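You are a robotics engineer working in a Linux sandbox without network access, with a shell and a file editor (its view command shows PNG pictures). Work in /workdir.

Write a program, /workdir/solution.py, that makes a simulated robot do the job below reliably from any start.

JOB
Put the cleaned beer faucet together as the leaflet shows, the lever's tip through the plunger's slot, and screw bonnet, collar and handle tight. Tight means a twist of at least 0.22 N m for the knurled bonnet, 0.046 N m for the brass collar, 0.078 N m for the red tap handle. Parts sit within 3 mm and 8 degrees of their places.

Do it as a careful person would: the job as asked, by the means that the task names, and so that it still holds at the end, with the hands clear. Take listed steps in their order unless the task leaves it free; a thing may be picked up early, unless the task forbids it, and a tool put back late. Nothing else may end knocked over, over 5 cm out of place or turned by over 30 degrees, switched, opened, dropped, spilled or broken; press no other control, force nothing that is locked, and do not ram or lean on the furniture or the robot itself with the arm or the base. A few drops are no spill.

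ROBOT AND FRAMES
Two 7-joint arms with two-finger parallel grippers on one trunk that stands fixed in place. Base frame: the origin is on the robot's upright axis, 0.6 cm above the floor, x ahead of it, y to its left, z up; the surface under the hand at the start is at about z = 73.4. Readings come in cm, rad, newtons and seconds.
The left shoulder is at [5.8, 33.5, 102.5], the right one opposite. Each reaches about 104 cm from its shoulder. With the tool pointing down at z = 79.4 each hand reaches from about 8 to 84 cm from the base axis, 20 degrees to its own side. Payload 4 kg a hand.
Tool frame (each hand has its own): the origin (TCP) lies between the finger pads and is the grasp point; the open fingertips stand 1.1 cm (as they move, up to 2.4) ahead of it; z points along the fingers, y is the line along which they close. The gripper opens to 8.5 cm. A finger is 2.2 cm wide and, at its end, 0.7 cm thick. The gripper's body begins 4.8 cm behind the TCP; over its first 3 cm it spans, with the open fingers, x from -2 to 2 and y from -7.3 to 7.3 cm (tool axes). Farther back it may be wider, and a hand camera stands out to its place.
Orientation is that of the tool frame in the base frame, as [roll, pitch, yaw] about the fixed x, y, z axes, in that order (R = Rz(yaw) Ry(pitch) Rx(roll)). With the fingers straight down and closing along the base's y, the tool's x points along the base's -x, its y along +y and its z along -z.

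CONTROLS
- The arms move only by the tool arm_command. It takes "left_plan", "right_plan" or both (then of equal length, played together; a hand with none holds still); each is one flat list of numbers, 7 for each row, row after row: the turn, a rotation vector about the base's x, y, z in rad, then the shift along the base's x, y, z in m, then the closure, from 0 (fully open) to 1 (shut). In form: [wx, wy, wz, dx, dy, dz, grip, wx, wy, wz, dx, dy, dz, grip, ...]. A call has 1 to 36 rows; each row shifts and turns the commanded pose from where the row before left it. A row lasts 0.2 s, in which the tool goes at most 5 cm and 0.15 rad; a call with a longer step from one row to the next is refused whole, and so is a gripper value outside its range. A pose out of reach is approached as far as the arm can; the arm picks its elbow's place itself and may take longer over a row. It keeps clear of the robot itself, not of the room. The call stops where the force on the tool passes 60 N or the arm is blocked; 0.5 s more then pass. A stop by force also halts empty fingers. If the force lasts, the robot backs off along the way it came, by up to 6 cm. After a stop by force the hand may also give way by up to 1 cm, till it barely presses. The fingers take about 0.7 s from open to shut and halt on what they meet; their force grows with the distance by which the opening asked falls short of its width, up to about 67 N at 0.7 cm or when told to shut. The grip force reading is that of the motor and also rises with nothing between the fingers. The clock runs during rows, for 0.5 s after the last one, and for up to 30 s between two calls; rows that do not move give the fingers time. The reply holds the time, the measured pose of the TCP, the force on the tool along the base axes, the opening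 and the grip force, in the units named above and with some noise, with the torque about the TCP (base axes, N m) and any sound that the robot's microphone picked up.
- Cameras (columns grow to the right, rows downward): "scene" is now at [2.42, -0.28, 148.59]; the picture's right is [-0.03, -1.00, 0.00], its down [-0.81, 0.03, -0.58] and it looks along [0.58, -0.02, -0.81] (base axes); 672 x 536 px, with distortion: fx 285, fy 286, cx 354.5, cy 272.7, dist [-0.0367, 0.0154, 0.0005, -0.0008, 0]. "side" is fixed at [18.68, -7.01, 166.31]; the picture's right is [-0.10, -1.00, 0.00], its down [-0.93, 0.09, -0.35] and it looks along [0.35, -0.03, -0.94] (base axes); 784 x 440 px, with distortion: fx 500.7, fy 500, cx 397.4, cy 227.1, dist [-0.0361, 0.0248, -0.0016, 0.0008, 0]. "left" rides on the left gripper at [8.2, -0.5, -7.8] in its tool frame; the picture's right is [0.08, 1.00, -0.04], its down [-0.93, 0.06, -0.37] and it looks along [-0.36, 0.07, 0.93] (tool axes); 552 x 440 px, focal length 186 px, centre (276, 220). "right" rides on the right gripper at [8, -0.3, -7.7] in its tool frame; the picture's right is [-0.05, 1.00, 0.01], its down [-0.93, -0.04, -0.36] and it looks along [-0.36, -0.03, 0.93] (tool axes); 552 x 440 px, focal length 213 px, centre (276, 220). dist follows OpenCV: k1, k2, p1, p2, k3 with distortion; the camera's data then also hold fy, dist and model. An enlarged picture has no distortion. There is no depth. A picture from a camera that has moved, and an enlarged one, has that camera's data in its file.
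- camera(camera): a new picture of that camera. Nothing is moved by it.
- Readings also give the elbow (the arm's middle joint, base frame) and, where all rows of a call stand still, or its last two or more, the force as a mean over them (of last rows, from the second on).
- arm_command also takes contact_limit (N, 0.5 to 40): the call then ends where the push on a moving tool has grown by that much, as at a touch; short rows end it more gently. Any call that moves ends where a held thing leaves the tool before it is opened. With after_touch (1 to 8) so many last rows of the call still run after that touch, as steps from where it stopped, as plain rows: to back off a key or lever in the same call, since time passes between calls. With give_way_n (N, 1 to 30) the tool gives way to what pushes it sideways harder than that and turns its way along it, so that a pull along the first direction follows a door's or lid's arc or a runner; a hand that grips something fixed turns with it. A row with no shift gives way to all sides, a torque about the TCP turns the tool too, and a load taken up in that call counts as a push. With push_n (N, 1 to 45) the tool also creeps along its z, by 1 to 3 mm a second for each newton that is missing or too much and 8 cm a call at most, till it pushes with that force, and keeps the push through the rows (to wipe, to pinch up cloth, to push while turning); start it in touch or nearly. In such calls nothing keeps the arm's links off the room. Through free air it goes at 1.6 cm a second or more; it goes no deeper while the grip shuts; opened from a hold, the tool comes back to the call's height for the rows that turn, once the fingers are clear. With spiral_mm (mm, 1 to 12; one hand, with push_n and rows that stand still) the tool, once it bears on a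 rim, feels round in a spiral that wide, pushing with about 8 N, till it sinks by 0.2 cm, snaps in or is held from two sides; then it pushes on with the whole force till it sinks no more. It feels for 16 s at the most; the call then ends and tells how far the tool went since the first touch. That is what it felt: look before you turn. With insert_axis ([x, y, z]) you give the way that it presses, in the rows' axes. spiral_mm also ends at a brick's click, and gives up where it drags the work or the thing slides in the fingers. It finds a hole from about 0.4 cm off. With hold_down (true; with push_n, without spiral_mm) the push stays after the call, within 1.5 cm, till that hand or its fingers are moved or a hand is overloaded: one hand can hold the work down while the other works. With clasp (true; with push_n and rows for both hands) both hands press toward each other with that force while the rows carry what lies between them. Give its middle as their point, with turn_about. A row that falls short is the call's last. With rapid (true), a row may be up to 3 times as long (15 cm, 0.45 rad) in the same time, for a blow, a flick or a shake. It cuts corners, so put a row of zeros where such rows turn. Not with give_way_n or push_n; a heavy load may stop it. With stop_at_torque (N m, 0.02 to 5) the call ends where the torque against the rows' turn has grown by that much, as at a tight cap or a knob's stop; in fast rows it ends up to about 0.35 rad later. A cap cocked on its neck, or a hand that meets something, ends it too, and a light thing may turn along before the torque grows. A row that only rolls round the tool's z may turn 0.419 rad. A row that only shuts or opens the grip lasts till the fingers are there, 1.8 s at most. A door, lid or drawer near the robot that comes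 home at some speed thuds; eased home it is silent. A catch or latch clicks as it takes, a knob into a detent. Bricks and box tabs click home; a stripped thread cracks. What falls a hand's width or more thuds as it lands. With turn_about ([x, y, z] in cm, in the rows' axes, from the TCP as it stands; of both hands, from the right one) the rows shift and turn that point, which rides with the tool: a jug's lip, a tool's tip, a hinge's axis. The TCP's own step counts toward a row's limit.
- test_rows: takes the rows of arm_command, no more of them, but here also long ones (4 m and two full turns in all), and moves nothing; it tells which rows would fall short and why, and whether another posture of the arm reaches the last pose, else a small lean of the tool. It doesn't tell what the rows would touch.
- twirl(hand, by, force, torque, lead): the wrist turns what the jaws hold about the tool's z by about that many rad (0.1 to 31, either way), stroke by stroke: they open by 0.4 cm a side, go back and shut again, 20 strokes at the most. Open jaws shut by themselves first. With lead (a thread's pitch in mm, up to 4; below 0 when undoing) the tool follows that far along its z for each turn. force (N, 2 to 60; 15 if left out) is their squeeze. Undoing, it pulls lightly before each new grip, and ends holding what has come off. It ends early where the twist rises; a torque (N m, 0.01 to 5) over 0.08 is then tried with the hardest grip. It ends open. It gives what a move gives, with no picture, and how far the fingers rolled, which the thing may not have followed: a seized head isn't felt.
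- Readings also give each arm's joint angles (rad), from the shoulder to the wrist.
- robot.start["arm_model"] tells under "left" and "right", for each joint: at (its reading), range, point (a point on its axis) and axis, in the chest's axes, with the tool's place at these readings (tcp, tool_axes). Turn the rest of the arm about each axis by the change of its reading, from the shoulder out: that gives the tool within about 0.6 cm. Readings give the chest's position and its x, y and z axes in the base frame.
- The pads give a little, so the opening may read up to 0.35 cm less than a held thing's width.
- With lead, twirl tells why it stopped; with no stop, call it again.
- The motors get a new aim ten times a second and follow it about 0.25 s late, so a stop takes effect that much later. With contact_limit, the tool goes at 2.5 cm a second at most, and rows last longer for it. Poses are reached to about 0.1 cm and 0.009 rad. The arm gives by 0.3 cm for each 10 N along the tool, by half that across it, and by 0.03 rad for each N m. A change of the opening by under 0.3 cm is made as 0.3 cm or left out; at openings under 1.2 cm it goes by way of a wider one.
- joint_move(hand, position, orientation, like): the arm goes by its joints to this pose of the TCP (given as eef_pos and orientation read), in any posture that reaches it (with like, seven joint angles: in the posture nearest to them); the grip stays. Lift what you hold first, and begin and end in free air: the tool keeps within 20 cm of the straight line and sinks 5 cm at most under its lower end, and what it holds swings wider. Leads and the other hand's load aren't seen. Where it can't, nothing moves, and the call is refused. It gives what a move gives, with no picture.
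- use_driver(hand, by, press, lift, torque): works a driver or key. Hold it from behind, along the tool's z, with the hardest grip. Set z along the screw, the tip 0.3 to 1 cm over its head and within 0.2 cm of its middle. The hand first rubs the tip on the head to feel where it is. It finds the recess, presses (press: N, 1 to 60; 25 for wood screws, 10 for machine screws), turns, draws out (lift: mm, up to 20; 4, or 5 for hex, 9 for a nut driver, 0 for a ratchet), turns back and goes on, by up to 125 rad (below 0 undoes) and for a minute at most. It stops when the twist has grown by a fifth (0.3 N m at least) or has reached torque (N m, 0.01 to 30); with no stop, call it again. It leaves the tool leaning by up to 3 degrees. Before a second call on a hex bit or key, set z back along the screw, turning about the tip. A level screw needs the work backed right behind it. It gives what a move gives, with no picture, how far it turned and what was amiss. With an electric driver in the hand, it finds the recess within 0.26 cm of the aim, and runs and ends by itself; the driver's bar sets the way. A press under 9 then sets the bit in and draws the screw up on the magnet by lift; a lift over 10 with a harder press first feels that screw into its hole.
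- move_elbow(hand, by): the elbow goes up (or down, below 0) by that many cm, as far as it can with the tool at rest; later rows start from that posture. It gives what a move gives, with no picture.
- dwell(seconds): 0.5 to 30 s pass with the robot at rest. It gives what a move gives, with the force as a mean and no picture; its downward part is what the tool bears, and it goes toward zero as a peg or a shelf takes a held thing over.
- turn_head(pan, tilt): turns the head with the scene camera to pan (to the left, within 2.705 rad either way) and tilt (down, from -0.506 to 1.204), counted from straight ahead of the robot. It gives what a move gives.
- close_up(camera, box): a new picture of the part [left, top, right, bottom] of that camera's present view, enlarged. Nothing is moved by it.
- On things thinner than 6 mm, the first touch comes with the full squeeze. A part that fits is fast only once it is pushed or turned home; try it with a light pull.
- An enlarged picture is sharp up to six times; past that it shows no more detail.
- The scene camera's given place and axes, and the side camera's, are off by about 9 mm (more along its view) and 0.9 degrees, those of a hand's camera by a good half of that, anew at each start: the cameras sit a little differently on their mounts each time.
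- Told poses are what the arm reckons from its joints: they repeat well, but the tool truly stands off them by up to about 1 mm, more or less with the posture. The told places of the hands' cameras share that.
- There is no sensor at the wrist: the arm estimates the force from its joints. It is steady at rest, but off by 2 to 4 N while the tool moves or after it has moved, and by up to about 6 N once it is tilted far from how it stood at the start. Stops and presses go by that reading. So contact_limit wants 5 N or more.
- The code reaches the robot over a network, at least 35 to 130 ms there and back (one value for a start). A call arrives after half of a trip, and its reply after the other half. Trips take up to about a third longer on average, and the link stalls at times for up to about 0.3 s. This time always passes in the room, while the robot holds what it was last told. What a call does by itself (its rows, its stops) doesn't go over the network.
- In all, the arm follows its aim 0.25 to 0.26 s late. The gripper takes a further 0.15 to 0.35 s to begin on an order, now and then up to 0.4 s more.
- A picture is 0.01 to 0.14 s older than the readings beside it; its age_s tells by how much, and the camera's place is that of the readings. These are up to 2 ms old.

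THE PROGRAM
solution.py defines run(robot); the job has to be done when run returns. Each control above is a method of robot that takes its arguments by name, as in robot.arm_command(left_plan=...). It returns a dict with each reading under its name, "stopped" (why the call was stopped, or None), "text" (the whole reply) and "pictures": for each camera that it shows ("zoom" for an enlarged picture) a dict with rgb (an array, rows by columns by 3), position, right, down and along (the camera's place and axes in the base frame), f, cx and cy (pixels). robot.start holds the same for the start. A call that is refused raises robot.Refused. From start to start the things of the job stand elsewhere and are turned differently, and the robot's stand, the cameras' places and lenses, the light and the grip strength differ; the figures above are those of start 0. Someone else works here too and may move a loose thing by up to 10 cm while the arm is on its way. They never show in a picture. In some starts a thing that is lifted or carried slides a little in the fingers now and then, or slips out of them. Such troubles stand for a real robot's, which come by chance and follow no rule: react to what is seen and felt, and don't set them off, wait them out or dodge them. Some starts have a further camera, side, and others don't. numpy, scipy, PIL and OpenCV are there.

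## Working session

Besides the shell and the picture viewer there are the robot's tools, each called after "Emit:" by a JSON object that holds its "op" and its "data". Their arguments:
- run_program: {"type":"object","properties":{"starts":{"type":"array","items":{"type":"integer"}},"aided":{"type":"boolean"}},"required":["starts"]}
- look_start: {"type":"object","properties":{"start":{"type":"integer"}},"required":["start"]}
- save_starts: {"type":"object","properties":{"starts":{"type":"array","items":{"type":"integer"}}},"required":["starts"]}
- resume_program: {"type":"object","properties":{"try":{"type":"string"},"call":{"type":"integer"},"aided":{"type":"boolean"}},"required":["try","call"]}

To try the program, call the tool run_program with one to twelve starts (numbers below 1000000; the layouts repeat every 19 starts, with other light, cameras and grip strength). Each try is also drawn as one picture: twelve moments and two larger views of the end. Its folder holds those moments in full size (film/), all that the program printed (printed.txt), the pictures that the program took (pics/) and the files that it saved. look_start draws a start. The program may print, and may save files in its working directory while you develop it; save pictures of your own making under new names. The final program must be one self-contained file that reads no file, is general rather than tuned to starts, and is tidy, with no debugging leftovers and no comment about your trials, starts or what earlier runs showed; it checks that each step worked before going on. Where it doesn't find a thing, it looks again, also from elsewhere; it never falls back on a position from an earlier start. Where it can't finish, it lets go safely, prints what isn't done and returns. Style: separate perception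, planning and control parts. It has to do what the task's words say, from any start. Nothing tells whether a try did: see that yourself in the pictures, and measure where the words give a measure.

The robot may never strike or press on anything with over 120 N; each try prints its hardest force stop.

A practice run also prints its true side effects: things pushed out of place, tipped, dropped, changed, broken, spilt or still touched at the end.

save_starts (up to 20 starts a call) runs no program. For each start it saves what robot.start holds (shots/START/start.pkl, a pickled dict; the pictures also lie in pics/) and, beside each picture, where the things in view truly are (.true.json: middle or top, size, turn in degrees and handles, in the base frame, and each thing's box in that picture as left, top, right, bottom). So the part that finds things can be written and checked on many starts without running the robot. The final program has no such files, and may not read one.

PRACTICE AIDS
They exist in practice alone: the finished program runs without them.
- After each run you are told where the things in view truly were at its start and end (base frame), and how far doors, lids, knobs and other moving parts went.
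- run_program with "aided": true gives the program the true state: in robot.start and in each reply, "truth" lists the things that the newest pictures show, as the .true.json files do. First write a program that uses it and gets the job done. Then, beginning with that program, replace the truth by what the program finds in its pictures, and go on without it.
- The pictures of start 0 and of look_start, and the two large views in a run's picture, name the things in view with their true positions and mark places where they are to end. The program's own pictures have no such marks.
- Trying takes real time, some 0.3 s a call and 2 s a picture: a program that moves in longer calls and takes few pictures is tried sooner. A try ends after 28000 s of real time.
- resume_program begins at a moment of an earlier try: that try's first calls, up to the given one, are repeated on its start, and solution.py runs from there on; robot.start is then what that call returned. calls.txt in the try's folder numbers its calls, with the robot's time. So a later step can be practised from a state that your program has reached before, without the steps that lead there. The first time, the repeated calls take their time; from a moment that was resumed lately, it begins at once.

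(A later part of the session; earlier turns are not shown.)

Emit:
{"op": "run_program", "data": {"starts": [57004,57008,57010,57016,57000,57001,57002,57003,57005]}}

```text
start 57004: the program ran to its end; ended at 821 s after 255 calls; force stops 0; side effects: none; picture: runs/059_start57004/film.png
truly, at the start (base frame, cm): valve plunger middle [69.9, -23.8, 77.2], turned -65.0 degrees; ball lever middle [70.4, 10.3, 79.1], turned -99.0 degrees; black ball washer middle [64.4, 11.3, 76.8], turned 113.0 degrees; blue friction washer middle [65.4, 16.9, 76.7], turned 84.0 degrees; knurled bonnet middle [64.9, 23.1, 76.7], turned -153.0 degrees; brass collar middle [71.5, 14.3, 76.0], turned -95.0 degrees; red tap handle middle [71.9, 23.6, 79.8], turned 175.0 degrees; plunger rest middle [69.4, -22.9, 75.8], turned -65.0 degrees; white spacer middle [51.3, -44.8, 76.4], turned -83.0 degrees
truly, at the end (base frame, cm): valve plunger middle [61.9, -2.8, 82.9], turned -94.0 degrees; ball lever middle [62.0, -1.1, 85.8], turned -91.0 degrees; black ball washer middle [62.0, -1.1, 85.7], turned 36.0 degrees; blue friction washer middle [62.0, -1.1, 86.2], turned 88.0 degrees; knurled bonnet middle [62.0, -1.1, 85.6], turned -132.0 degrees; brass collar middle [62.0, -1.1, 87.6], turned -22.0 degrees; red tap handle middle [62.0, -1.1, 92.5], turned -144.0 degrees; rubber bumper middle [45.1, -62.9, 75.6], turned -95.0 degrees; white spacer middle [50.9, -55.1, 76.4], turned -85.0 degrees; rubber bumper middle [53.0, -63.6, 75.6], turned -95.0 degrees; white spacer middle [51.3, -44.8, 76.4], turned -83.0 degrees; black rod grip middle [63.0, -64.4, 78.2], turned -95.0 degrees; scrap tray middle [62.7, -46.2, 75.9], turned -67.0 degrees;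 red player middle [42.0, -89.1, 75.6], turned -95.0 degrees; red player middle [50.0, -89.7, 75.6], turned -95.0 degrees
The knurled bonnet stands 1.00 N m.
The brass collar stands 0.27 N m.
The red tap handle stands 0.96 N m.
The faucet is together; bonnet, collar and handle are tight.

start 57008: the program ran to its end; ended at 923 s after 311 calls; force stops 0; side effects: none; picture: runs/059_start57008/film.png
truly, at the start (base frame, cm): valve plunger middle [77.9, -14.0, 76.3], turned -100.0 degrees; ball lever middle [61.5, 29.1, 78.2], turned -60.0 degrees; black ball washer middle [54.6, 27.4, 75.9], turned -101.0 degrees; blue friction washer middle [54.0, 33.3, 75.8], turned 127.0 degrees; knurled bonnet middle [52.9, 40.3, 75.8], turned -177.0 degrees; brass collar middle [60.2, 34.9, 75.1], turned 128.0 degrees; red tap handle middle [57.5, 38.3, 78.9], turned 166.0 degrees; drying board middle [56.8, 33.6, 75.2], turned -81.0 degrees
truly, at the end (base frame, cm): valve plunger middle [66.1, 9.7, 81.9], turned -85.0 degrees; ball lever middle [65.9, 11.4, 84.8], turned -81.0 degrees; black ball washer middle [66.0, 11.4, 84.7], turned -44.0 degrees; blue friction washer middle [66.0, 11.4, 85.1], turned 152.0 degrees; knurled bonnet middle [66.0, 11.4, 84.5], turned -122.0 degrees; brass collar middle [65.9, 11.4, 86.5], turned -173.0 degrees; red tap handle middle [65.9, 11.4, 91.3], turned -130.0 degrees; white spacer middle [56.0, -50.9, 75.5], turned -135.0 degrees; rubber bumper middle [60.5, -52.5, 74.7], turned -84.0 degrees; white spacer middle [57.9, -35.7, 75.5], turned -51.0 degrees; rubber bumper middle [68.5, -51.7, 74.7], turned -84.0 degrees; drying board middle [56.7, 33.6, 75.2], turned -82.0 degrees; red player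 middle [62.3, -78.7, 74.8], turned -84.0 degrees; red player middle [70.2, -77.9, 74.8], turned -84.0 degrees
The knurled bonnet stands 0.98 N m.
The brass collar stands 0.35 N m.
The red tap handle stands 1.29 N m.
The faucet is together; bonnet, collar and handle are tight.

start 57010: the program ran to its end; ended at 881 s after 271 calls; force stops 0; side effects: none; picture: runs/059_start57010/film.png
truly, at the start (base frame, cm): valve plunger middle [55.8, -19.6, 76.4], turned -103.0 degrees; ball lever middle [60.3, 22.6, 78.0], turned -79.0 degrees; black ball washer middle [54.1, 26.6, 76.0], turned -79.0 degrees; blue friction washer middle [55.2, 21.8, 75.9], turned -84.0 degrees; knurled bonnet middle [52.3, 31.9, 75.9], turned 152.0 degrees; brass collar middle [60.6, 25.5, 75.3], turned 105.0 degrees; red tap handle middle [59.6, 32.6, 78.6], turned 99.0 degrees; drying board middle [56.8, 27.2, 75.4], turned -79.0 degrees; plunger rest middle [56.0, -18.7, 75.2], turned -103.0 degrees
truly, at the end (base frame, cm): valve plunger middle [61.0, -2.8, 81.3], turned -91.0 degrees; ball lever middle [61.1, -1.3, 83.9], turned -86.0 degrees; black ball washer middle [61.1, -1.3, 83.8], turned -74.0 degrees; blue friction washer middle [61.1, -1.4, 84.2], turned -131.0 degrees; knurled bonnet middle [61.1, -1.4, 83.7], turned -27.0 degrees; brass collar middle [61.1, -1.3, 85.5], turned -83.0 degrees; red tap handle middle [61.1, -1.3, 89.7], turned -134.0 degrees; white spacer middle [47.5, -57.0, 75.8], turned -92.0 degrees; rubber bumper middle [47.3, -64.0, 74.9], turned -92.0 degrees; white spacer middle [45.2, -45.4, 75.8], turned -125.0 degrees; rubber bumper middle [55.3, -64.2, 74.9], turned -92.0 degrees; scrap tray middle [61.8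, -54.1, 75.4], turned -129.0 degrees; black rod grip middle [65.3, -64.5, 78.1], turned -92.0 degrees; red player middle [45.6, -90.3, 75.1], turned -92.0 degrees; red player middle [53.6, -90.5, 75.1], turned -92.0 degrees; drying board middle [56.8, 27.2, 75.4], turned -79.0 degrees
Setback with the knurled bonnet: the knurled bonnet isn't where it was.
The knurled bonnet stands 0.92 N m.
The brass collar stands 0.35 N m.
The red tap handle stands 0.80 N m.
The faucet is together; bonnet, collar and handle are tight.

start 57016: the program ran to its end; ended at 766 s after 254 calls; force stops 0; side effects: none; picture: runs/059_start57016/film.png
truly, at the start (base frame, cm): valve plunger middle [63.1, -37.9, 76.9], turned -98.0 degrees; ball lever middle [73.1, -3.3, 78.4], turned 7.0 degrees; black ball washer middle [67.9, -3.4, 76.5], turned -69.0 degrees; blue friction washer middle [66.3, 1.6, 76.4], turned -52.0 degrees; knurled bonnet middle [63.3, 6.9, 76.4], turned 166.0 degrees; brass collar middle [70.1, 3.8, 75.8], turned -73.0 degrees; red tap handle middle [70.3, 9.8, 79.3], turned -43.0 degrees; plunger rest middle [63.2, -37.0, 75.6], turned -98.0 degrees; faucet leaflet middle [81.3, -36.0, 86.8], turned -101.0 degrees; drying board middle [68.8, 2.5, 75.8], turned -71.0 degrees
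truly, at the end (base frame, cm): valve plunger middle [59.4, -23.3, 82.1], turned -103.0 degrees; ball lever middle [59.7, -21.8, 84.8], turned 82.0 degrees; black ball washer middle [59.7, -21.8, 84.8], turned -26.0 degrees; blue friction washer middle [59.8, -21.8, 85.2], turned -85.0 degrees; knurled bonnet middle [59.8, -21.8, 84.6], turned 155.0 degrees; brass collar middle [59.7, -21.8, 86.5], turned 5.0 degrees; red tap handle middle [59.7, -21.8, 91.0], turned 34.0 degrees; white spacer middle [33.6, -62.2, 76.4], turned -145.0 degrees; scrap tray middle [49.7, -68.2, 75.9], turned -163.0 degrees; white spacer middle [34.8, -73.3, 76.4], turned -104.0 degrees; rubber bumper middle [33.1, -80.1, 75.3], turned -104.0 degrees; rubber bumper middle [40.9, -82.0, 75.3], turned -104.0 degrees; black rod grip middle [50.6, -84.4, 78.5], turned -104.0 degrees; plunger rest middle [63.2, -37.0, 75.6], turned -97.0 degrees
The knurled bonnet stands 1.00 N m.
The brass collar stands 0.48 N m.
The red tap handle stands 0.31 N m.
The faucet is together; bonnet, collar and handle are tight.

start 57000: the program ran to its end; ended at 754 s after 258 calls; force stops 0; side effects: none; picture: runs/059_start57000/film.png
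truly, at the start (base frame, cm): valve plunger middle [59.7, -33.6, 75.8], turned -103.0 degrees; ball lever middle [54.0, 7.2, 77.5], turned -69.0 degrees; black ball washer middle [48.8, 5.1, 75.4], turned -57.0 degrees; blue friction washer middle [46.8, 10.1, 75.3], turned -64.0 degrees; knurled bonnet middle [46.1, 14.1, 75.3], turned -115.0 degrees; brass collar middle [50.4, 13.4, 74.6], turned 43.0 degrees; red tap handle middle [49.8, 18.8, 78.2], turned 97.0 degrees; drying board middle [49.4, 11.2, 74.7], turned -69.0 degrees; plunger rest middle [59.9, -32.7, 74.5], turned -103.0 degrees
truly, at the end (base frame, cm): valve plunger middle [57.1, -14.4, 81.0], turned -89.0 degrees; ball lever middle [57.0, -12.9, 83.8], turned -84.0 degrees; black ball washer middle [57.0, -12.9, 83.7], turned -75.0 degrees; blue friction washer middle [57.0, -12.9, 84.1], turned -69.0 degrees; knurled bonnet middle [57.1, -12.9, 83.5], turned 76.0 degrees; brass collar middle [57.0, -12.9, 85.5], turned 112.0 degrees; red tap handle middle [57.0, -12.9, 90.0], turned 157.0 degrees; white spacer middle [48.6, -56.9, 75.2], turned -56.0 degrees; white spacer middle [48.2, -67.5, 75.2], turned -89.0 degrees; rubber bumper middle [46.1, -76.1, 74.3], turned -89.0 degrees; scrap tray middle [58.8, -63.7, 74.7], turned -56.0 degrees; rubber bumper middle [54.1, -76.0, 74.3], turned -89.0 degrees; black rod grip middle [64.1, -75.8, 76.9], turned -89.0 degrees; plunger rest middle [59.9, -32.7, 74.5], turned -103.0 degrees
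The knurled bonnet stands 0.84 N m.
The brass collar stands 0.20 N m.
The red tap handle stands 0.27 N m.
The faucet is together; bonnet, collar and handle are tight.

start 57001: the program ran to its end; ended at 1085 s after 359 calls; force stops 0; side effects: none; picture: runs/059_start57001/film.png
truly, at the start (base frame, cm): valve plunger middle [72.3, -19.2, 75.6], turned -75.0 degrees; ball lever middle [55.2, 12.3, 77.3], turned -50.0 degrees; black ball washer middle [51.2, 9.0, 75.2], turned 130.0 degrees; blue friction washer middle [47.8, 12.9, 75.1], turned 140.0 degrees; knurled bonnet middle [43.7, 14.9, 75.1], turned 48.0 degrees; brass collar middle [50.6, 17.1, 74.5], turned 21.0 degrees; red tap handle middle [47.2, 20.5, 77.9], turned -162.0 degrees; drying board middle [49.8, 14.6, 74.6], turned -50.0 degrees; plunger rest middle [72.1, -18.3, 74.4], turned -75.0 degrees
truly, at the end (base frame, cm): valve plunger middle [63.7, -5.2, 80.7], turned -80.0 degrees; ball lever middle [63.5, -3.7, 83.3], turned -75.0 degrees; black ball washer middle [63.4, -3.8, 83.2], turned 161.0 degrees; blue friction washer middle [63.5, -3.7, 83.6], turned 116.0 degrees; knurled bonnet middle [63.4, -3.7, 83.1], turned 131.0 degrees; brass collar middle [63.5, -3.7, 84.9], turned -111.0 degrees; red tap handle middle [63.5, -3.7, 89.3], turned 51.0 degrees; white spacer middle [57.1, -58.5, 75.0], turned -20.0 degrees; white spacer middle [64.0, -51.7, 75.0], turned -121.0 degrees; rubber bumper middle [62.5, -67.8, 74.2], turned -80.0 degrees; rubber bumper middle [70.3, -66.5, 74.2], turned -80.0 degrees
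Setback with the valve plunger: stopped in row 3 (right hand): the held thing left the tool; the commanded pose is now the measured one.
Setback with the valve plunger: it can't be put on as it is held.
Setback with the valve plunger: stopped in row 18 (right hand): the held thing left the tool; the commanded pose is now the measured one.
The knurled bonnet stands 0.81 N m.
The brass collar stands 0.23 N m.
The red tap handle stands 0.49 N m.
The faucet is together; bonnet, collar and handle are tight.

start 57002: the program ran to its end; ended at 853 s after 261 calls; force stops 0; side effects: none; picture: runs/059_start57002/film.png
truly, at the start (base frame, cm): valve plunger middle [61.0, -28.7, 76.2], turned -56.0 degrees; ball lever middle [50.7, 13.4, 78.0], turned -95.0 degrees; black ball washer middle [45.1, 13.8, 75.8], turned -106.0 degrees; blue friction washer middle [45.6, 19.2, 75.7], turned 88.0 degrees; knurled bonnet middle [45.2, 23.9, 75.7], turned -85.0 degrees; brass collar middle [51.0, 20.9, 75.1], turned 56.0 degrees; red tap handle middle [50.4, 26.6, 78.6], turned -62.0 degrees; drying board middle [48.4, 19.1, 75.1], turned -95.0 degrees; plunger rest middle [60.5, -27.9, 74.9], turned -56.0 degrees
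truly, at the end (base frame, cm): valve plunger middle [58.4, -5.6, 81.5], turned -97.0 degrees; ball lever middle [58.6, -4.0, 84.2], turned -94.0 degrees; black ball washer middle [58.6, -4.0, 84.2], turned -125.0 degrees; blue friction washer middle [58.6, -4.0, 84.6], turned 86.0 degrees; knurled bonnet middle [58.6, -4.0, 84.0], turned 133.0 degrees; brass collar middle [58.6, -4.0, 85.9], turned -38.0 degrees; red tap handle middle [58.6, -4.0, 90.5], turned 175.0 degrees; white spacer middle [41.6, -60.1, 75.7], turned -65.0 degrees; rubber bumper middle [38.4, -64.9, 74.6], turned -98.0 degrees; white spacer middle [45.8, -47.0, 75.7], turned -89.0 degrees; rubber bumper middle [46.3, -65.9, 74.6], turned -98.0 degrees; black rod grip middle [56.2, -67.3, 77.6], turned -98.0 degrees; scrap tray middle [54.5, -55.8, 75.1], turned -71.0 degrees; red player middle [41.8, -91.8, 74.8], turned -98.0 degrees; plunger rest middle [60.5, -27.9, 74.9], turned -55.0 degrees
The knurled bonnet stands 1.22 N m.
The brass collar stands 0.29 N m.
The red tap handle stands 0.56 N m.
The faucet is together; bonnet, collar and handle are tight.

start 57003: the program ran to its end; ended at 816 s after 263 calls; force stops 0; side effects: none; picture: runs/059_start57003/film.png
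truly, at the start (base frame, cm): valve plunger middle [61.1, -45.6, 75.9], turned -107.0 degrees; ball lever middle [58.6, -14.3, 77.7], turned -136.0 degrees; black ball washer middle [54.5, -10.2, 75.5], turned -150.0 degrees; blue friction washer middle [58.7, -6.5, 75.4], turned -129.0 degrees; knurled bonnet middle [63.8, -2.8, 75.4], turned -160.0 degrees; brass collar middle [62.5, -8.4, 74.8], turned 60.0 degrees; red tap handle middle [66.6, -6.6, 78.4], turned 49.0 degrees; drying board middle [60.6, -8.4, 74.8], turned -136.0 degrees; plunger rest middle [61.4, -44.7, 74.6], turned -107.0 degrees; white spacer middle [35.3, -69.1, 75.1], turned -83.0 degrees
truly, at the end (base frame, cm): valve plunger middle [58.6, -28.2, 81.3], turned -101.0 degrees; ball lever middle [59.0, -26.7, 84.1], turned -99.0 degrees; black ball washer middle [59.0, -26.7, 84.0], turned 136.0 degrees; blue friction washer middle [58.9, -26.7, 84.4], turned 162.0 degrees; knurled bonnet middle [59.0, -26.7, 83.8], turned -113.0 degrees; brass collar middle [59.0, -26.7, 85.8], turned -33.0 degrees; red tap handle middle [59.0, -26.7, 90.4], turned -89.0 degrees; white spacer middle [35.3, -69.1, 75.1], turned -83.0 degrees; white spacer middle [36.3, -81.5, 75.1], turned -143.0 degrees; scrap tray middle [57.6, -73.4, 74.9], turned -95.0 degrees; plunger rest middle [61.4, -44.7, 74.6], turned -107.0 degrees; rubber bumper middle [41.9, -87.5, 74.3], turned -102.0 degrees; black rod grip middle [51.7, -89.5, 77.0], turned -102.0 degrees
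The knurled bonnet stands 0.76 N m.
The brass collar stands 0.47 N m.
The red tap handle stands 1.05 N m.
The faucet is together; bonnet, collar and handle are tight.

start 57005: the program ran to its end; ended at 864 s after 283 calls; force stops 0; side effects: none; picture: runs/059_start57005/film.png
truly, at the start (base frame, cm): valve plunger middle [61.4, -37.0, 76.2], turned -93.0 degrees; ball lever middle [73.4, 2.5, 77.9], turned -46.0 degrees; black ball washer middle [69.6, -1.3, 75.8], turned -25.0 degrees; blue friction washer middle [66.0, 2.4, 75.7], turned -36.0 degrees; knurled bonnet middle [63.7, 5.5, 75.7], turned -121.0 degrees; brass collar middle [69.9, 5.3, 75.1], turned -23.0 degrees; red tap handle middle [66.7, 8.9, 78.5], turned -97.0 degrees; drying board middle [67.8, 4.4, 75.1], turned -46.0 degrees; plunger rest middle [61.4, -36.1, 74.9], turned -93.0 degrees; white spacer middle [42.1, -49.8, 75.7], turned -150.0 degrees
truly, at the end (base frame, cm): valve plunger middle [59.0, -9.4, 81.3], turned -95.0 degrees; ball lever middle [59.1, -7.9, 83.9], turned -90.0 degrees; black ball washer middle [59.2, -7.9, 83.9], turned -6.0 degrees; blue friction washer middle [59.2, -7.9, 84.2], turned -62.0 degrees; knurled bonnet middle [59.1, -7.9, 83.7], turned -23.0 degrees; brass collar middle [59.1, -7.9, 85.6], turned 135.0 degrees; red tap handle middle [59.1, -7.9, 89.9], turned 138.0 degrees; white spacer middle [44.6, -60.9, 75.7], turned -74.0 degrees; white spacer middle [42.1, -49.8, 75.7], turned -150.0 degrees; rubber bumper middle [45.4, -73.6, 74.7], turned -101.0 degrees; scrap tray middle [56.8, -55.5, 75.1], turned -71.0 degrees; rubber bumper middle [50.0, -75.4, 74.7], turned -131.0 degrees; black rod grip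 middle [65.3, -71.6, 77.8], turned -100.0 degrees; plunger rest middle [61.4, -36.1, 74.9], turned -94.0 degrees
The knurled bonnet stands 0.63 N m.
The brass collar stands 0.26 N m.
The red tap handle stands 0.41 N m.
The faucet is together; bonnet, collar and handle are tight.
```

View /workdir/runs/059_start57001/film.png

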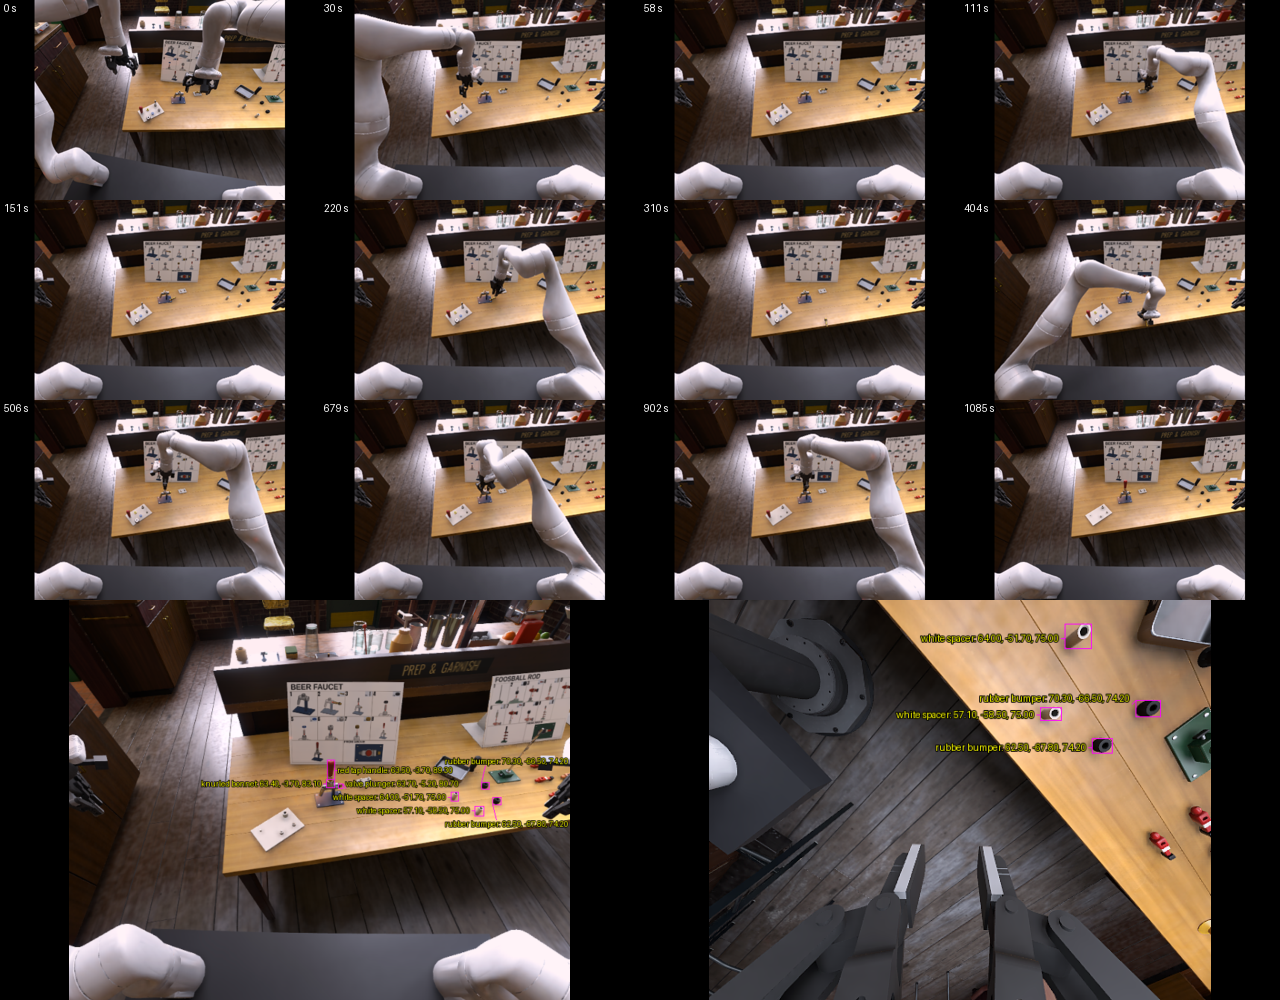

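Emit:
{"op": "run_program", "data": {"starts": [57006,57007,57009,57011,57012,57013,57014,57015,57017,57018]}}

```text
start 57006: the simulator could not run this start; take another

start 57007: the simulator could not run this start; take another

start 57009: the simulator could not run this start; take another

start 57011: the simulator could not run this start; take another

start 57012: the simulator could not run this start; take another

start 57013: the simulator could not run this start; take another

start 57014: the simulator could not run this start; take another

start 57015: the simulator could not run this start; take another

start 57017: the simulator could not run this start; take another

start 57018: the simulator could not run this start; take another
```

```bash
cd /workdir; ls -d runs/06* runs/059* 2>/dev/null; df -h /workdir /tmp | cat; free -m; du -sh runs shots tmp 2>/dev/null; ps aux --sort=-%cpu | head -8; cmp solution.py dev/final_060.py && echo same
```

```text
runs/059_start57000
runs/059_start57001
runs/059_start57002
runs/059_start57003
runs/059_start57004
runs/059_start57005
runs/059_start57008
runs/059_start57010
runs/059_start57016
runs/060_start57006
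runs/060_start57007
runs/060_start57009
runs/060_start57011
runs/060_start57012
runs/060_start57013
runs/060_start57014
runs/060_start57015
runs/060_start57017
runs/060_start57018
Filesystem      Size  Used Avail Use% Mounted on
/dev/vda        252G   13G   70G  15% /
/dev/vda        252G   13G   70G  15% /
               total        used        free      shared  buff/cache   available
Mem:            3984         397        3538          13         321        3587
Swap:              0           0           0
11G	runs
102M	shots
226M	tmp
USER       PID %CPU %MEM    VSZ   RSS TTY      STAT START   TIME COMMAND
root         1  0.3  0.3  68132 15348 ?        S<Ll Jan04   6:44 /process_api --firecracker-init --addr 0.0.0.0:2024 --max-ws-buffer-size 32768 --block-local-connections --log-vsock-port 5002 --control-vsock-port 5001 --listen-vsock-port 2024 --tcp-readiness-only --auth-required
root        51  0.2  0.0      0     0 ?        S    Jan04   5:13 [kswapd0]
root     19249  0.2  0.0      0     0 ?        I    14:24   0:42 [kdamond.0]
root     21111  0.0  0.0      0     0 ?        I    19:32   0:00 [kworker/1:1-cgroup_pidlist_destroy]
root     20800  0.0  0.0      0     0 ?        I    19:05   0:00 [kworker/0:2-virtio_vsock]
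root        43  0.0  0.0      0     0 ?        SN   Jan04   0:30 [khugepaged]
same
```

```bash
cd /workdir; for d in runs/060*; do echo "== $d: $(ls $d | tr '\n' ' ') pics: $(ls $d/pics 2>/dev/null | wc -l)"; tail -n 2 $d/calls.txt 2>/dev/null | cut -c1-160; tail -n 3 $d/printed.txt 2>/dev/null; ls -lt --time-style=full-iso $d/pics 2>/dev/null | sed -n 2p; done; ls runs/059_start57000/pics | wc -l
```

```text
== runs/060_start57006: pics printed.txt solution.py  pics: 144
The knurled bonnet stands 0.95 N m.
The brass collar stands 0.53 N m.
-rw-r--r-- 1 agent agent    195 1970-01-01 00:00:00.000000000 +0000 000_left.json
== runs/060_start57007: pics printed.txt solution.py  pics: 146
The knurled bonnet stands 0.42 N m.
The brass collar stands 0.22 N m.
-rw-r--r-- 1 agent agent    196 1970-01-01 00:00:00.000000000 +0000 000_left.json
== runs/060_start57009: pics printed.txt solution.py  pics: 140
The knurled bonnet stands 0.76 N m.
The brass collar stands 0.44 N m.
-rw-r--r-- 1 agent agent    195 1970-01-01 00:00:00.000000000 +0000 000_left.json
== runs/060_start57011: pics printed.txt solution.py  pics: 140
The knurled bonnet stands 1.01 N m.
The brass collar stands 0.27 N m.
-rw-r--r-- 1 agent agent    192 1970-01-01 00:00:00.000000000 +0000 000_left.json
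== runs/060_start57012: pics printed.txt solution.py  pics: 144
The knurled bonnet stands 0.89 N m.
The brass collar stands 0.23 N m.
-rw-r--r-- 1 agent agent    198 1970-01-01 00:00:00.000000000 +0000 000_left.json
== runs/060_start57013: pics printed.txt solution.py  pics: 140
The knurled bonnet stands 1.63 N m.
The brass collar stands 0.67 N m.
-rw-r--r-- 1 agent agent    195 1970-01-01 00:00:00.000000000 +0000 000_left.json
== runs/060_start57014: pics printed.txt solution.py  pics: 144
The knurled bonnet stands 1.09 N m.
The brass collar stands 0.50 N m.
-rw-r--r-- 1 agent agent    195 1970-01-01 00:00:00.000000000 +0000 000_left.json
== runs/060_start57015: pics printed.txt solution.py  pics: 150
The knurled bonnet stands 1.03 N m.
The brass collar stands 0.58 N m.
-rw-r--r-- 1 agent agent    191 1970-01-01 00:00:00.000000000 +0000 000_left.json
== runs/060_start57017: pics printed.txt solution.py  pics: 144
Setback with the valve plunger: it isn't seen to sit right.
The knurled bonnet stands 1.49 N m.
The brass collar stands 0.25 N m.
-rw-r--r-- 1 agent agent    198 1970-01-01 00:00:00.000000000 +0000 000_left.json
== runs/060_start57018: pics printed.txt solution.py  pics: 148
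The knurled bonnet stands 0.82 N m.
The brass collar stands 0.48 N m.
-rw-r--r-- 1 agent agent    197 1970-01-01 00:00:00.000000000 +0000 000_left.json
144
```

```bash
cd /workdir; nohup sh -c 'for i in $(seq 1 150); do echo "$(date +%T) $(free -m | awk "/Mem/{print \$3,\$7}") $(ps -eo rss --sort=-rss | sed -n 2,12p | awk "{printf \"%d \", \$1/1024}")"; sleep 20; done' > tmp/mem.log 2>&1 &
sleep 1; cat tmp/mem.log
```

```text
19:45:48 399 3585 16 14 4 3 3 3 3 3 2 2 2 
```

Emit:
{"op": "run_program", "data": {"starts": [57006,57007,57009,57011,57017]}}

```text
start 57006: the program ran to its end; ended at 838 s after 250 calls; force stops 0; side effects: none; picture: runs/061_start57006/film.png
truly, at the start (base frame, cm): valve plunger middle [59.6, -27.4, 77.3], turned -59.0 degrees; ball lever middle [55.9, 2.8, 79.2], turned -71.0 degrees; black ball washer middle [48.5, 6.5, 76.9], turned -96.0 degrees; blue friction washer middle [50.4, 1.0, 76.8], turned 123.0 degrees; knurled bonnet middle [45.7, 10.0, 76.8], turned 155.0 degrees; brass collar middle [52.2, 8.5, 76.1], turned 99.0 degrees; red tap handle middle [51.8, 16.3, 79.9], turned 180.0 degrees; drying board middle [51.3, 7.3, 76.2], turned -71.0 degrees; plunger rest middle [59.1, -26.6, 76.0], turned -59.0 degrees
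truly, at the end (base frame, cm): valve plunger middle [62.2, -10.3, 82.9], turned -86.0 degrees; ball lever middle [62.1, -8.7, 85.8], turned -83.0 degrees; black ball washer middle [62.1, -8.7, 85.8], turned -133.0 degrees; blue friction washer middle [62.0, -8.7, 86.2], turned 120.0 degrees; knurled bonnet middle [62.1, -8.7, 85.6], turned -136.0 degrees; brass collar middle [62.1, -8.7, 87.6], turned 111.0 degrees; red tap handle middle [62.1, -8.7, 92.4], turned -138.0 degrees; white spacer middle [50.1, -59.0, 76.5], turned -129.0 degrees; white spacer middle [57.0, -66.2, 76.5], turned -103.0 degrees; rubber bumper middle [53.6, -72.2, 75.7], turned -87.0 degrees; rubber bumper middle [61.5, -71.8, 75.7], turned -87.0 degrees; scrap tray middle [69.5, -51.2, 76.1], turned -80.0 degrees; black rod grip middle [71.5, -71.2, 78.7], turned -87.0 degrees; plunger rest middle [59.1, -26.6, 76.0], turned -58.0 degrees
The knurled bonnet stands 0.92 N m.
The brass collar stands 0.69 N m.
The red tap handle stands 0.41 N m.
The faucet is together; bonnet, collar and handle are tight.

start 57007: the program ran to its end; ended at 811 s after 289 calls; force stops 0; side effects: none; picture: runs/061_start57007/film.png
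truly, at the start (base frame, cm): valve plunger middle [50.1, -25.9, 77.2], turned -94.0 degrees; ball lever middle [61.7, 10.9, 78.9], turned -75.0 degrees; black ball washer middle [56.8, 9.5, 76.9], turned 108.0 degrees; blue friction washer middle [55.5, 14.6, 76.8], turned -74.0 degrees; knurled bonnet middle [53.3, 18.7, 76.8], turned 72.0 degrees; brass collar middle [61.1, 13.8, 76.2], turned -28.0 degrees; red tap handle middle [60.0, 22.5, 79.5], turned 4.0 degrees; plunger rest middle [50.2, -25.0, 76.0], turned -94.0 degrees; drying board middle [57.9, 15.2, 76.2], turned -75.0 degrees; white spacer middle [46.1, -44.3, 76.7], turned -64.0 degrees
truly, at the end (base frame, cm): valve plunger middle [58.5, -2.8, 82.2], turned -95.0 degrees; ball lever middle [58.6, -1.3, 84.8], turned -89.0 degrees; black ball washer middle [58.6, -1.3, 84.7], turned 98.0 degrees; blue friction washer middle [58.6, -1.4, 85.1], turned -91.0 degrees; knurled bonnet middle [58.6, -1.3, 84.5], turned 71.0 degrees; brass collar middle [58.6, -1.3, 86.3], turned 89.0 degrees; red tap handle middle [58.6, -1.3, 90.6], turned 121.0 degrees; white spacer middle [37.7, -59.6, 76.7], turned -134.0 degrees; rubber bumper middle [44.1, -65.6, 75.9], turned -42.0 degrees; rubber bumper middle [51.4, -63.9, 75.9], turned -71.0 degrees; white spacer middle [46.1, -44.3, 76.7], turned -64.0 degrees; black rod grip middle [58.6, -62.3, 79.0], turned -134.0 degrees; scrap tray middle [54.1, -52.7, 76.4], turned -68.0 degrees; red player middle [37.8, -89.1, 76.0], turned -95.0 degrees; red player middle [45.8, -89.8, 76.0], turned -95.0 degrees; plunger rest middle [50.2, -25.0, 76.0], turned -94.0 degrees
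The knurled bonnet stands 0.40 N m.
The brass collar stands 0.34 N m.
The red tap handle stands 0.39 N m.
The faucet is together; bonnet, collar and handle are tight.

start 57009: the program ran to its end; ended at 847 s after 265 calls; force stops 0; side effects: none; picture: runs/061_start57009/film.png
truly, at the start (base frame, cm): valve plunger middle [53.3, -16.4, 77.0], turned -44.0 degrees; ball lever middle [57.3, 15.0, 78.9], turned -124.0 degrees; black ball washer middle [52.4, 18.2, 76.6], turned -123.0 degrees; blue friction washer middle [55.6, 23.2, 76.5], turned -128.0 degrees; knurled bonnet middle [57.7, 26.3, 76.5], turned 64.0 degrees; brass collar middle [58.5, 20.8, 75.8], turned 124.0 degrees; red tap handle middle [62.8, 22.6, 79.6], turned -134.0 degrees; drying board middle [58.1, 21.5, 75.9], turned -124.0 degrees; plunger rest middle [52.6, -15.7, 75.7], turned -44.0 degrees
truly, at the end (base frame, cm): valve plunger middle [61.9, -5.5, 82.6], turned -98.0 degrees; ball lever middle [62.1, -3.9, 85.6], turned -93.0 degrees; black ball washer middle [62.1, -3.9, 85.5], turned -157.0 degrees; blue friction washer middle [62.2, -3.9, 85.9], turned -103.0 degrees; knurled bonnet middle [62.1, -3.8, 85.3], turned -169.0 degrees; brass collar middle [62.1, -3.9, 87.4], turned -127.0 degrees; red tap handle middle [62.1, -3.9, 92.2], turned 65.0 degrees; white spacer middle [42.6, -57.7, 76.2], turned -98.0 degrees; rubber bumper middle [41.7, -64.6, 75.3], turned -98.0 degrees; white spacer middle [43.5, -45.6, 76.2], turned -84.0 degrees; rubber bumper middle [49.6, -65.7, 75.3], turned -98.0 degrees; black rod grip middle [59.5, -67.1, 78.1], turned -98.0 degrees; scrap tray middle [63.5, -56.9, 75.7], turned -140.0 degrees;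 red player middle [37.1, -90.5, 75.5], turned -98.0 degrees; red player middle [45.1, -91.6, 75.5], turned -98.0 degrees
The knurled bonnet stands 0.80 N m.
The brass collar stands 0.28 N m.
The red tap handle stands 0.32 N m.
The faucet is together; bonnet, collar and handle are tight.

start 57011: the program ran to its end; ended at 816 s after 276 calls; force stops 0; side effects: none; picture: runs/061_start57011/film.png
truly, at the start (base frame, cm): valve plunger middle [55.9, -30.3, 76.9], turned -109.0 degrees; ball lever middle [74.7, 6.2, 78.8], turned -73.0 degrees; black ball washer middle [68.8, 4.4, 76.5], turned 106.0 degrees; blue friction washer middle [67.2, 10.2, 76.4], turned -68.0 degrees; knurled bonnet middle [66.0, 14.3, 76.4], turned 160.0 degrees; brass collar middle [71.7, 12.5, 75.7], turned -123.0 degrees; red tap handle middle [70.9, 19.3, 79.5], turned -166.0 degrees; drying board middle [70.1, 11.0, 75.8], turned -73.0 degrees; plunger rest middle [56.2, -29.3, 75.5], turned -109.0 degrees
truly, at the end (base frame, cm): valve plunger middle [64.5, -14.3, 82.6], turned -105.0 degrees; ball lever middle [64.9, -12.6, 85.6], turned -101.0 degrees; black ball washer middle [64.9, -12.6, 85.6], turned 150.0 degrees; blue friction washer middle [64.9, -12.6, 86.0], turned -71.0 degrees; knurled bonnet middle [64.9, -12.7, 85.4], turned -124.0 degrees; brass collar middle [64.9, -12.6, 87.4], turned 112.0 degrees; red tap handle middle [64.9, -12.6, 92.4], turned 62.0 degrees; white spacer middle [36.0, -60.5, 76.2], turned -105.0 degrees; white spacer middle [42.1, -62.7, 76.2], turned -141.0 degrees; rubber bumper middle [37.2, -70.5, 75.2], turned -105.0 degrees; rubber bumper middle [45.0, -72.6, 75.2], turned -105.0 degrees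; black rod grip middle [54.7, -75.1, 78.3], turned -105.0 degrees; scrap tray middle [61.9, -59.6, 75.7], turned -160.0 degrees; plunger rest middle [56.2, -29.3, 75.5], turned -110.0 degrees
The knurled bonnet stands 1.27 N m.
The brass collar stands 0.49 N m.
The red tap handle stands 1.03 N m.
The faucet is together; bonnet, collar and handle are tight.

start 57017: the program ran to its end; ended at 879 s after 267 calls; force stops 0; side effects: none; picture: runs/061_start57017/film.png
truly, at the start (base frame, cm): valve plunger middle [61.0, -25.2, 76.6], turned -75.0 degrees; ball lever middle [54.6, 16.6, 78.4], turned -58.0 degrees; black ball washer middle [49.9, 13.7, 76.2], turned -44.0 degrees; blue friction washer middle [46.8, 18.2, 76.1], turned -44.0 degrees; knurled bonnet middle [43.3, 21.7, 76.1], turned 73.0 degrees; brass collar middle [50.8, 20.8, 75.4], turned -24.0 degrees; red tap handle middle [48.7, 26.0, 79.0], turned 159.0 degrees; drying board middle [49.3, 19.8, 75.5], turned -58.0 degrees; plunger rest middle [60.8, -24.3, 75.3], turned -75.0 degrees; faucet leaflet middle [81.1, -17.6, 88.2], turned -93.0 degrees
truly, at the end (base frame, cm): valve plunger middle [55.4, -7.6, 81.9], turned -83.0 degrees; ball lever middle [55.2, -6.0, 84.7], turned -78.0 degrees; black ball washer middle [55.2, -6.0, 84.6], turned -10.0 degrees; blue friction washer middle [55.2, -6.0, 85.0], turned -14.0 degrees; knurled bonnet middle [55.2, -6.1, 84.5], turned -66.0 degrees; brass collar middle [55.2, -6.0, 86.4], turned -174.0 degrees; red tap handle middle [55.2, -6.0, 91.0], turned 24.0 degrees; white spacer middle [50.7, -59.9, 75.9], turned -68.0 degrees; white spacer middle [49.7, -63.1, 75.9], turned -83.0 degrees; rubber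 bumper middle [50.6, -70.0, 75.0], turned -83.0 degrees; rubber bumper middle [58.5, -69.1, 75.0], turned -83.0 degrees; black rod grip middle [68.4, -67.9, 77.6], turned -83.0 degrees; scrap tray middle [69.3, -55.3, 75.5], turned -46.0 degrees
The knurled bonnet stands 0.40 N m.
The brass collar stands 0.26 N m.
The red tap handle stands 0.72 N m.
The faucet is together; bonnet, collar and handle are tight.
```

```bash
cd /workdir; awk 'NR%5==1' tmp/mem.log
```

```text
19:45:48 399 3585 16 14 4 3 3 3 3 3 2 2 2 
19:47:28 381 3602 16 14 4 3 3 3 2 2 1 0 0 
19:49:08 927 3057 187 186 182 159 17 16 16 15 15 15 4 
19:50:48 1725 2258 347 319 309 285 283 18 16 16 15 15 15 
19:52:28 1809 2175 348 337 334 325 271 19 16 16 15 15 15 
19:54:08 1827 2157 348 339 334 325 271 19 16 16 15 15 15 
19:55:48 1847 2137 348 339 334 325 304 19 16 16 15 15 15 
19:57:28 1842 2142 348 339 334 325 304 19 16 16 15 15 15 
19:59:09 1842 2142 348 339 334 325 304 19 16 16 15 15 15 
20:00:49 1857 2126 348 344 339 334 304 19 16 16 15 15 15 
20:02:29 1852 2132 348 344 339 334 304 19 16 16 15 15 15 
20:04:09 1852 2132 348 344 339 334 304 19 16 16 15 15 15 
20:05:49 1852 2132 348 344 339 334 304 19 16 16 15 15 15 
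20:07:29 1851 2133 348 344 339 334 304 19 16 16 15 15 15 
20:09:09 714 3269 344 16 16 15 4 4 3 3 3 3 2 
20:10:49 406 3577 16 14 4 3 3 3 2 2 1 0 0 
```

Emit:
{"op": "run_program", "data": {"starts": [57012,57013,57014,57015,57018]}}

```text
start 57012: the program ran to its end; ended at 834 s after 280 calls; force stops 0; side effects: none; picture: runs/062_start57012/film.png
truly, at the start (base frame, cm): valve plunger middle [57.9, -26.4, 76.1], turned -80.0 degrees; ball lever middle [64.3, 6.8, 77.7], turned -111.0 degrees; black ball washer middle [59.3, 8.9, 75.7], turned 72.0 degrees; blue friction washer middle [61.1, 13.7, 75.6], turned -100.0 degrees; knurled bonnet middle [62.2, 19.6, 75.6], turned -162.0 degrees; brass collar middle [67.4, 11.8, 75.0], turned 108.0 degrees; red tap handle middle [66.1, 15.1, 78.4], turned 143.0 degrees; drying board middle [63.7, 12.7, 75.0], turned -111.0 degrees; plunger rest middle [57.7, -25.5, 74.9], turned -80.0 degrees
truly, at the end (base frame, cm): valve plunger middle [65.3, -7.3, 81.1], turned -99.0 degrees; ball lever middle [65.6, -5.9, 83.7], turned -94.0 degrees; black ball washer middle [65.5, -5.9, 83.7], turned 85.0 degrees; blue friction washer middle [65.5, -5.9, 84.0], turned -159.0 degrees; knurled bonnet middle [65.6, -5.9, 83.5], turned 179.0 degrees; brass collar middle [65.6, -5.9, 85.3], turned -118.0 degrees; red tap handle middle [65.6, -5.9, 89.7], turned 52.0 degrees; white spacer middle [50.9, -58.3, 75.5], turned -120.0 degrees; rubber bumper middle [43.9, -66.2, 74.7], turned -99.0 degrees; white spacer middle [44.0, -47.0, 75.5], turned -85.0 degrees; rubber bumper middle [51.8, -67.5, 74.7], turned -99.0 degrees; black rod grip middle [61.6, -69.0, 77.4], turned -99.0 degrees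; scrap tray middle [64.8, -48.7, 75.1], turned -45.0 degrees; red player middle [38.7, -92.0, 74.8], turned -99.0 degrees; red player middle [46.6, -93.3, 74.8], turned -99.0 degrees
The knurled bonnet stands 1.00 N m.
The brass collar stands 0.20 N m.
The red tap handle stands 0.61 N m.
The faucet is together; bonnet, collar and handle are tight.

start 57013: the program ran to its end; ended at 764 s after 249 calls; force stops 0; side effects: none; picture: runs/062_start57013/film.png
truly, at the start (base frame, cm): valve plunger middle [59.0, -24.1, 76.1], turned -54.0 degrees; ball lever middle [42.1, 13.1, 77.9], turned -122.0 degrees; black ball washer middle [37.1, 16.3, 75.7], turned -124.0 degrees; blue friction washer middle [40.0, 21.1, 75.6], turned 84.0 degrees; knurled bonnet middle [44.1, 24.6, 75.6], turned -36.0 degrees; brass collar middle [43.1, 15.9, 74.9], turned 163.0 degrees; red tap handle middle [48.1, 22.9, 78.6], turned 113.0 degrees; drying board middle [42.6, 19.5, 75.0], turned -122.0 degrees; plunger rest middle [58.4, -23.3, 74.8], turned -54.0 degrees
truly, at the end (base frame, cm): valve plunger middle [56.7, -5.9, 81.6], turned -81.0 degrees; ball lever middle [56.5, -4.3, 84.5], turned -76.0 degrees; black ball washer middle [56.5, -4.4, 84.4], turned 172.0 degrees; blue friction washer middle [56.6, -4.3, 84.8], turned -29.0 degrees; knurled bonnet middle [56.5, -4.3, 84.2], turned -29.0 degrees; brass collar middle [56.5, -4.3, 86.3], turned -16.0 degrees; red tap handle middle [56.5, -4.3, 91.0], turned -97.0 degrees; white spacer middle [48.5, -55.1, 75.5], turned -46.0 degrees; white spacer middle [47.8, -63.7, 75.5], turned -125.0 degrees; rubber bumper middle [53.8, -68.4, 74.4], turned -82.0 degrees; rubber bumper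 middle [61.7, -67.2, 74.4], turned -82.0 degrees; scrap tray middle [63.2, -51.6, 74.9], turned -72.0 degrees; black rod grip middle [71.6, -65.7, 77.1], turned -82.0 degrees
The knurled bonnet stands 0.96 N m.
The brass collar stands 0.39 N m.
The red tap handle stands 0.62 N m.
The faucet is together; bonnet, collar and handle are tight.

start 57014: the program ran to its end; ended at 867 s after 283 calls; force stops 0; side effects: none; picture: runs/062_start57014/film.png
truly, at the start (base frame, cm): valve plunger middle [53.5, -37.9, 76.2], turned -108.0 degrees; ball lever middle [48.1, -3.2, 77.9], turned -129.0 degrees; black ball washer middle [44.6, -0.8, 75.8], turned -130.0 degrees; blue friction washer middle [48.6, 3.4, 75.7], turned 50.0 degrees; knurled bonnet middle [51.5, 6.3, 75.7], turned 76.0 degrees; brass collar middle [54.4, 1.3, 75.1], turned -40.0 degrees; red tap handle middle [57.6, 5.2, 78.7], turned 110.0 degrees; plunger rest middle [53.8, -36.9, 74.9], turned -108.0 degrees; drying board middle [50.6, 1.4, 75.1], turned -133.0 degrees; white spacer middle [36.8, -68.6, 75.7], turned -151.0 degrees; scrap tray middle [45.0, -70.9, 75.1], turned -119.0 degrees
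truly, at the end (base frame, cm): valve plunger middle [56.8, -24.9, 81.7], turned -103.0 degrees; ball lever middle [57.2, -23.3, 84.6], turned 82.0 degrees; black ball washer middle [57.2, -23.3, 84.5], turned -171.0 degrees; blue friction washer middle [57.2, -23.2, 85.0], turned 79.0 degrees; knurled bonnet middle [57.2, -23.3, 84.4], turned -126.0 degrees; brass collar middle [57.2, -23.3, 86.4], turned 0.0 degrees; red tap handle middle [57.2, -23.3, 91.1], turned 121.0 degrees; white spacer middle [36.8, -68.6, 75.7], turned -151.0 degrees; scrap tray middle [45.0, -70.9, 75.1], turned -119.0 degrees; white spacer middle [27.2, -75.2, 75.7], turned -128.0 degrees; rubber bumper middle [30.3, -81.5, 74.6], turned -104.0 degrees; rubber bumper middle [38.1, -83.5, 74.6], turned -104.0 degrees; plunger rest middle [53.8, -36.9, 74.9], turned -108.0 degrees; black rod grip middle [47.8, -85.9, 77.3], turned -104.0 degrees
The knurled bonnet stands 0.90 N m.
The brass collar stands 0.52 N m.
The red tap handle stands 0.68 N m.
The faucet is together; bonnet, collar and handle are tight.

start 57015: the program ran to its end; ended at 795 s after 277 calls; force stops 0; side effects: none; picture: runs/062_start57015/film.png
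truly, at the start (base frame, cm): valve plunger middle [56.1, -39.7, 77.1], turned -98.0 degrees; ball lever middle [57.2, -1.1, 78.9], turned -89.0 degrees; black ball washer middle [51.6, -1.2, 76.7], turned -95.0 degrees; blue friction washer middle [51.6, 4.1, 76.6], turned -93.0 degrees; knurled bonnet middle [52.4, 9.6, 76.6], turned 31.0 degrees; brass collar middle [57.3, 3.0, 76.0], turned -42.0 degrees; red tap handle middle [58.2, 9.8, 79.5], turned 72.0 degrees; plunger rest middle [56.2, -38.8, 75.8], turned -98.0 degrees; drying board middle [54.3, 4.3, 76.0], turned -89.0 degrees; white spacer middle [51.9, -57.0, 76.4], turned -125.0 degrees
truly, at the end (base frame, cm): valve plunger middle [65.6, -16.1, 82.4], turned -92.0 degrees; ball lever middle [65.6, -14.5, 85.1], turned -87.0 degrees; black ball washer middle [65.6, -14.4, 85.1], turned -101.0 degrees; blue friction washer middle [65.6, -14.5, 85.5], turned -79.0 degrees; knurled bonnet middle [65.6, -14.5, 84.9], turned 28.0 degrees; brass collar middle [65.6, -14.5, 86.8], turned 18.0 degrees; red tap handle middle [65.6, -14.5, 91.4], turned 117.0 degrees; white spacer middle [51.9, -57.0, 76.4], turned -125.0 degrees; white spacer middle [46.4, -72.8, 76.4], turned -68.0 degrees; rubber bumper middle [51.3, -77.0, 75.6], turned -92.0 degrees; plunger rest middle [56.2, -38.8, 75.8], turned -99.0 degrees; rubber bumper middle [59.3, -77.3, 75.6], turned -92.0 degrees; black rod grip middle [69.3, -77.7, 78.4], turned -92.0 degrees; scrap tray middle [73.7, -66.2, 76.0], turned -142.0 degrees
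The knurled bonnet stands 1.01 N m.
The brass collar stands 0.30 N m.
The red tap handle stands 1.24 N m.
The faucet is together; bonnet, collar and handle are tight.

start 57018: the program ran to its end; ended at 864 s after 270 calls; force stops 0; side effects: none; picture: runs/062_start57018/film.png
truly, at the start (base frame, cm): valve plunger middle [69.0, -15.9, 75.5], turned -40.0 degrees; ball lever middle [53.7, 24.9, 77.2], turned -63.0 degrees; black ball washer middle [48.9, 22.6, 75.1], turned -51.0 degrees; blue friction washer middle [46.3, 27.2, 75.0], turned 105.0 degrees; knurled bonnet middle [43.3, 32.7, 74.9], turned -98.0 degrees; brass collar middle [50.0, 30.2, 74.3], turned -7.0 degrees; red tap handle middle [50.3, 34.8, 77.8], turned 98.0 degrees; drying board middle [48.9, 28.5, 74.4], turned -63.0 degrees; plunger rest middle [68.3, -15.3, 74.2], turned -40.0 degrees
truly, at the end (base frame, cm): valve plunger middle [62.6, 6.8, 80.6], turned -80.0 degrees; ball lever middle [62.4, 8.3, 83.3], turned -75.0 degrees; black ball washer middle [62.3, 8.3, 83.3], turned -64.0 degrees; blue friction washer middle [62.4, 8.3, 83.6], turned 66.0 degrees; knurled bonnet middle [62.4, 8.2, 83.1], turned -100.0 degrees; brass collar middle [62.4, 8.3, 85.0], turned 110.0 degrees; red tap handle middle [62.4, 8.3, 89.4], turned -153.0 degrees; white spacer middle [54.4, -52.8, 74.9], turned -44.0 degrees; rubber bumper middle [60.9, -55.9, 74.0], turned -81.0 degrees; white spacer middle [62.9, -44.2, 74.9], turned -89.0 degrees; rubber bumper middle [68.8, -54.6, 74.0], turned -81.0 degrees; drying board middle [48.9, 28.5, 74.4], turned -63.0 degrees; red player middle [64.2, -82.0, 74.1], turned -81.0 degrees
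The knurled bonnet stands 1.17 N m.
The brass collar stands 0.72 N m.
The red tap handle stands 0.34 N m.
The faucet is together; bonnet, collar and handle are tight.
```

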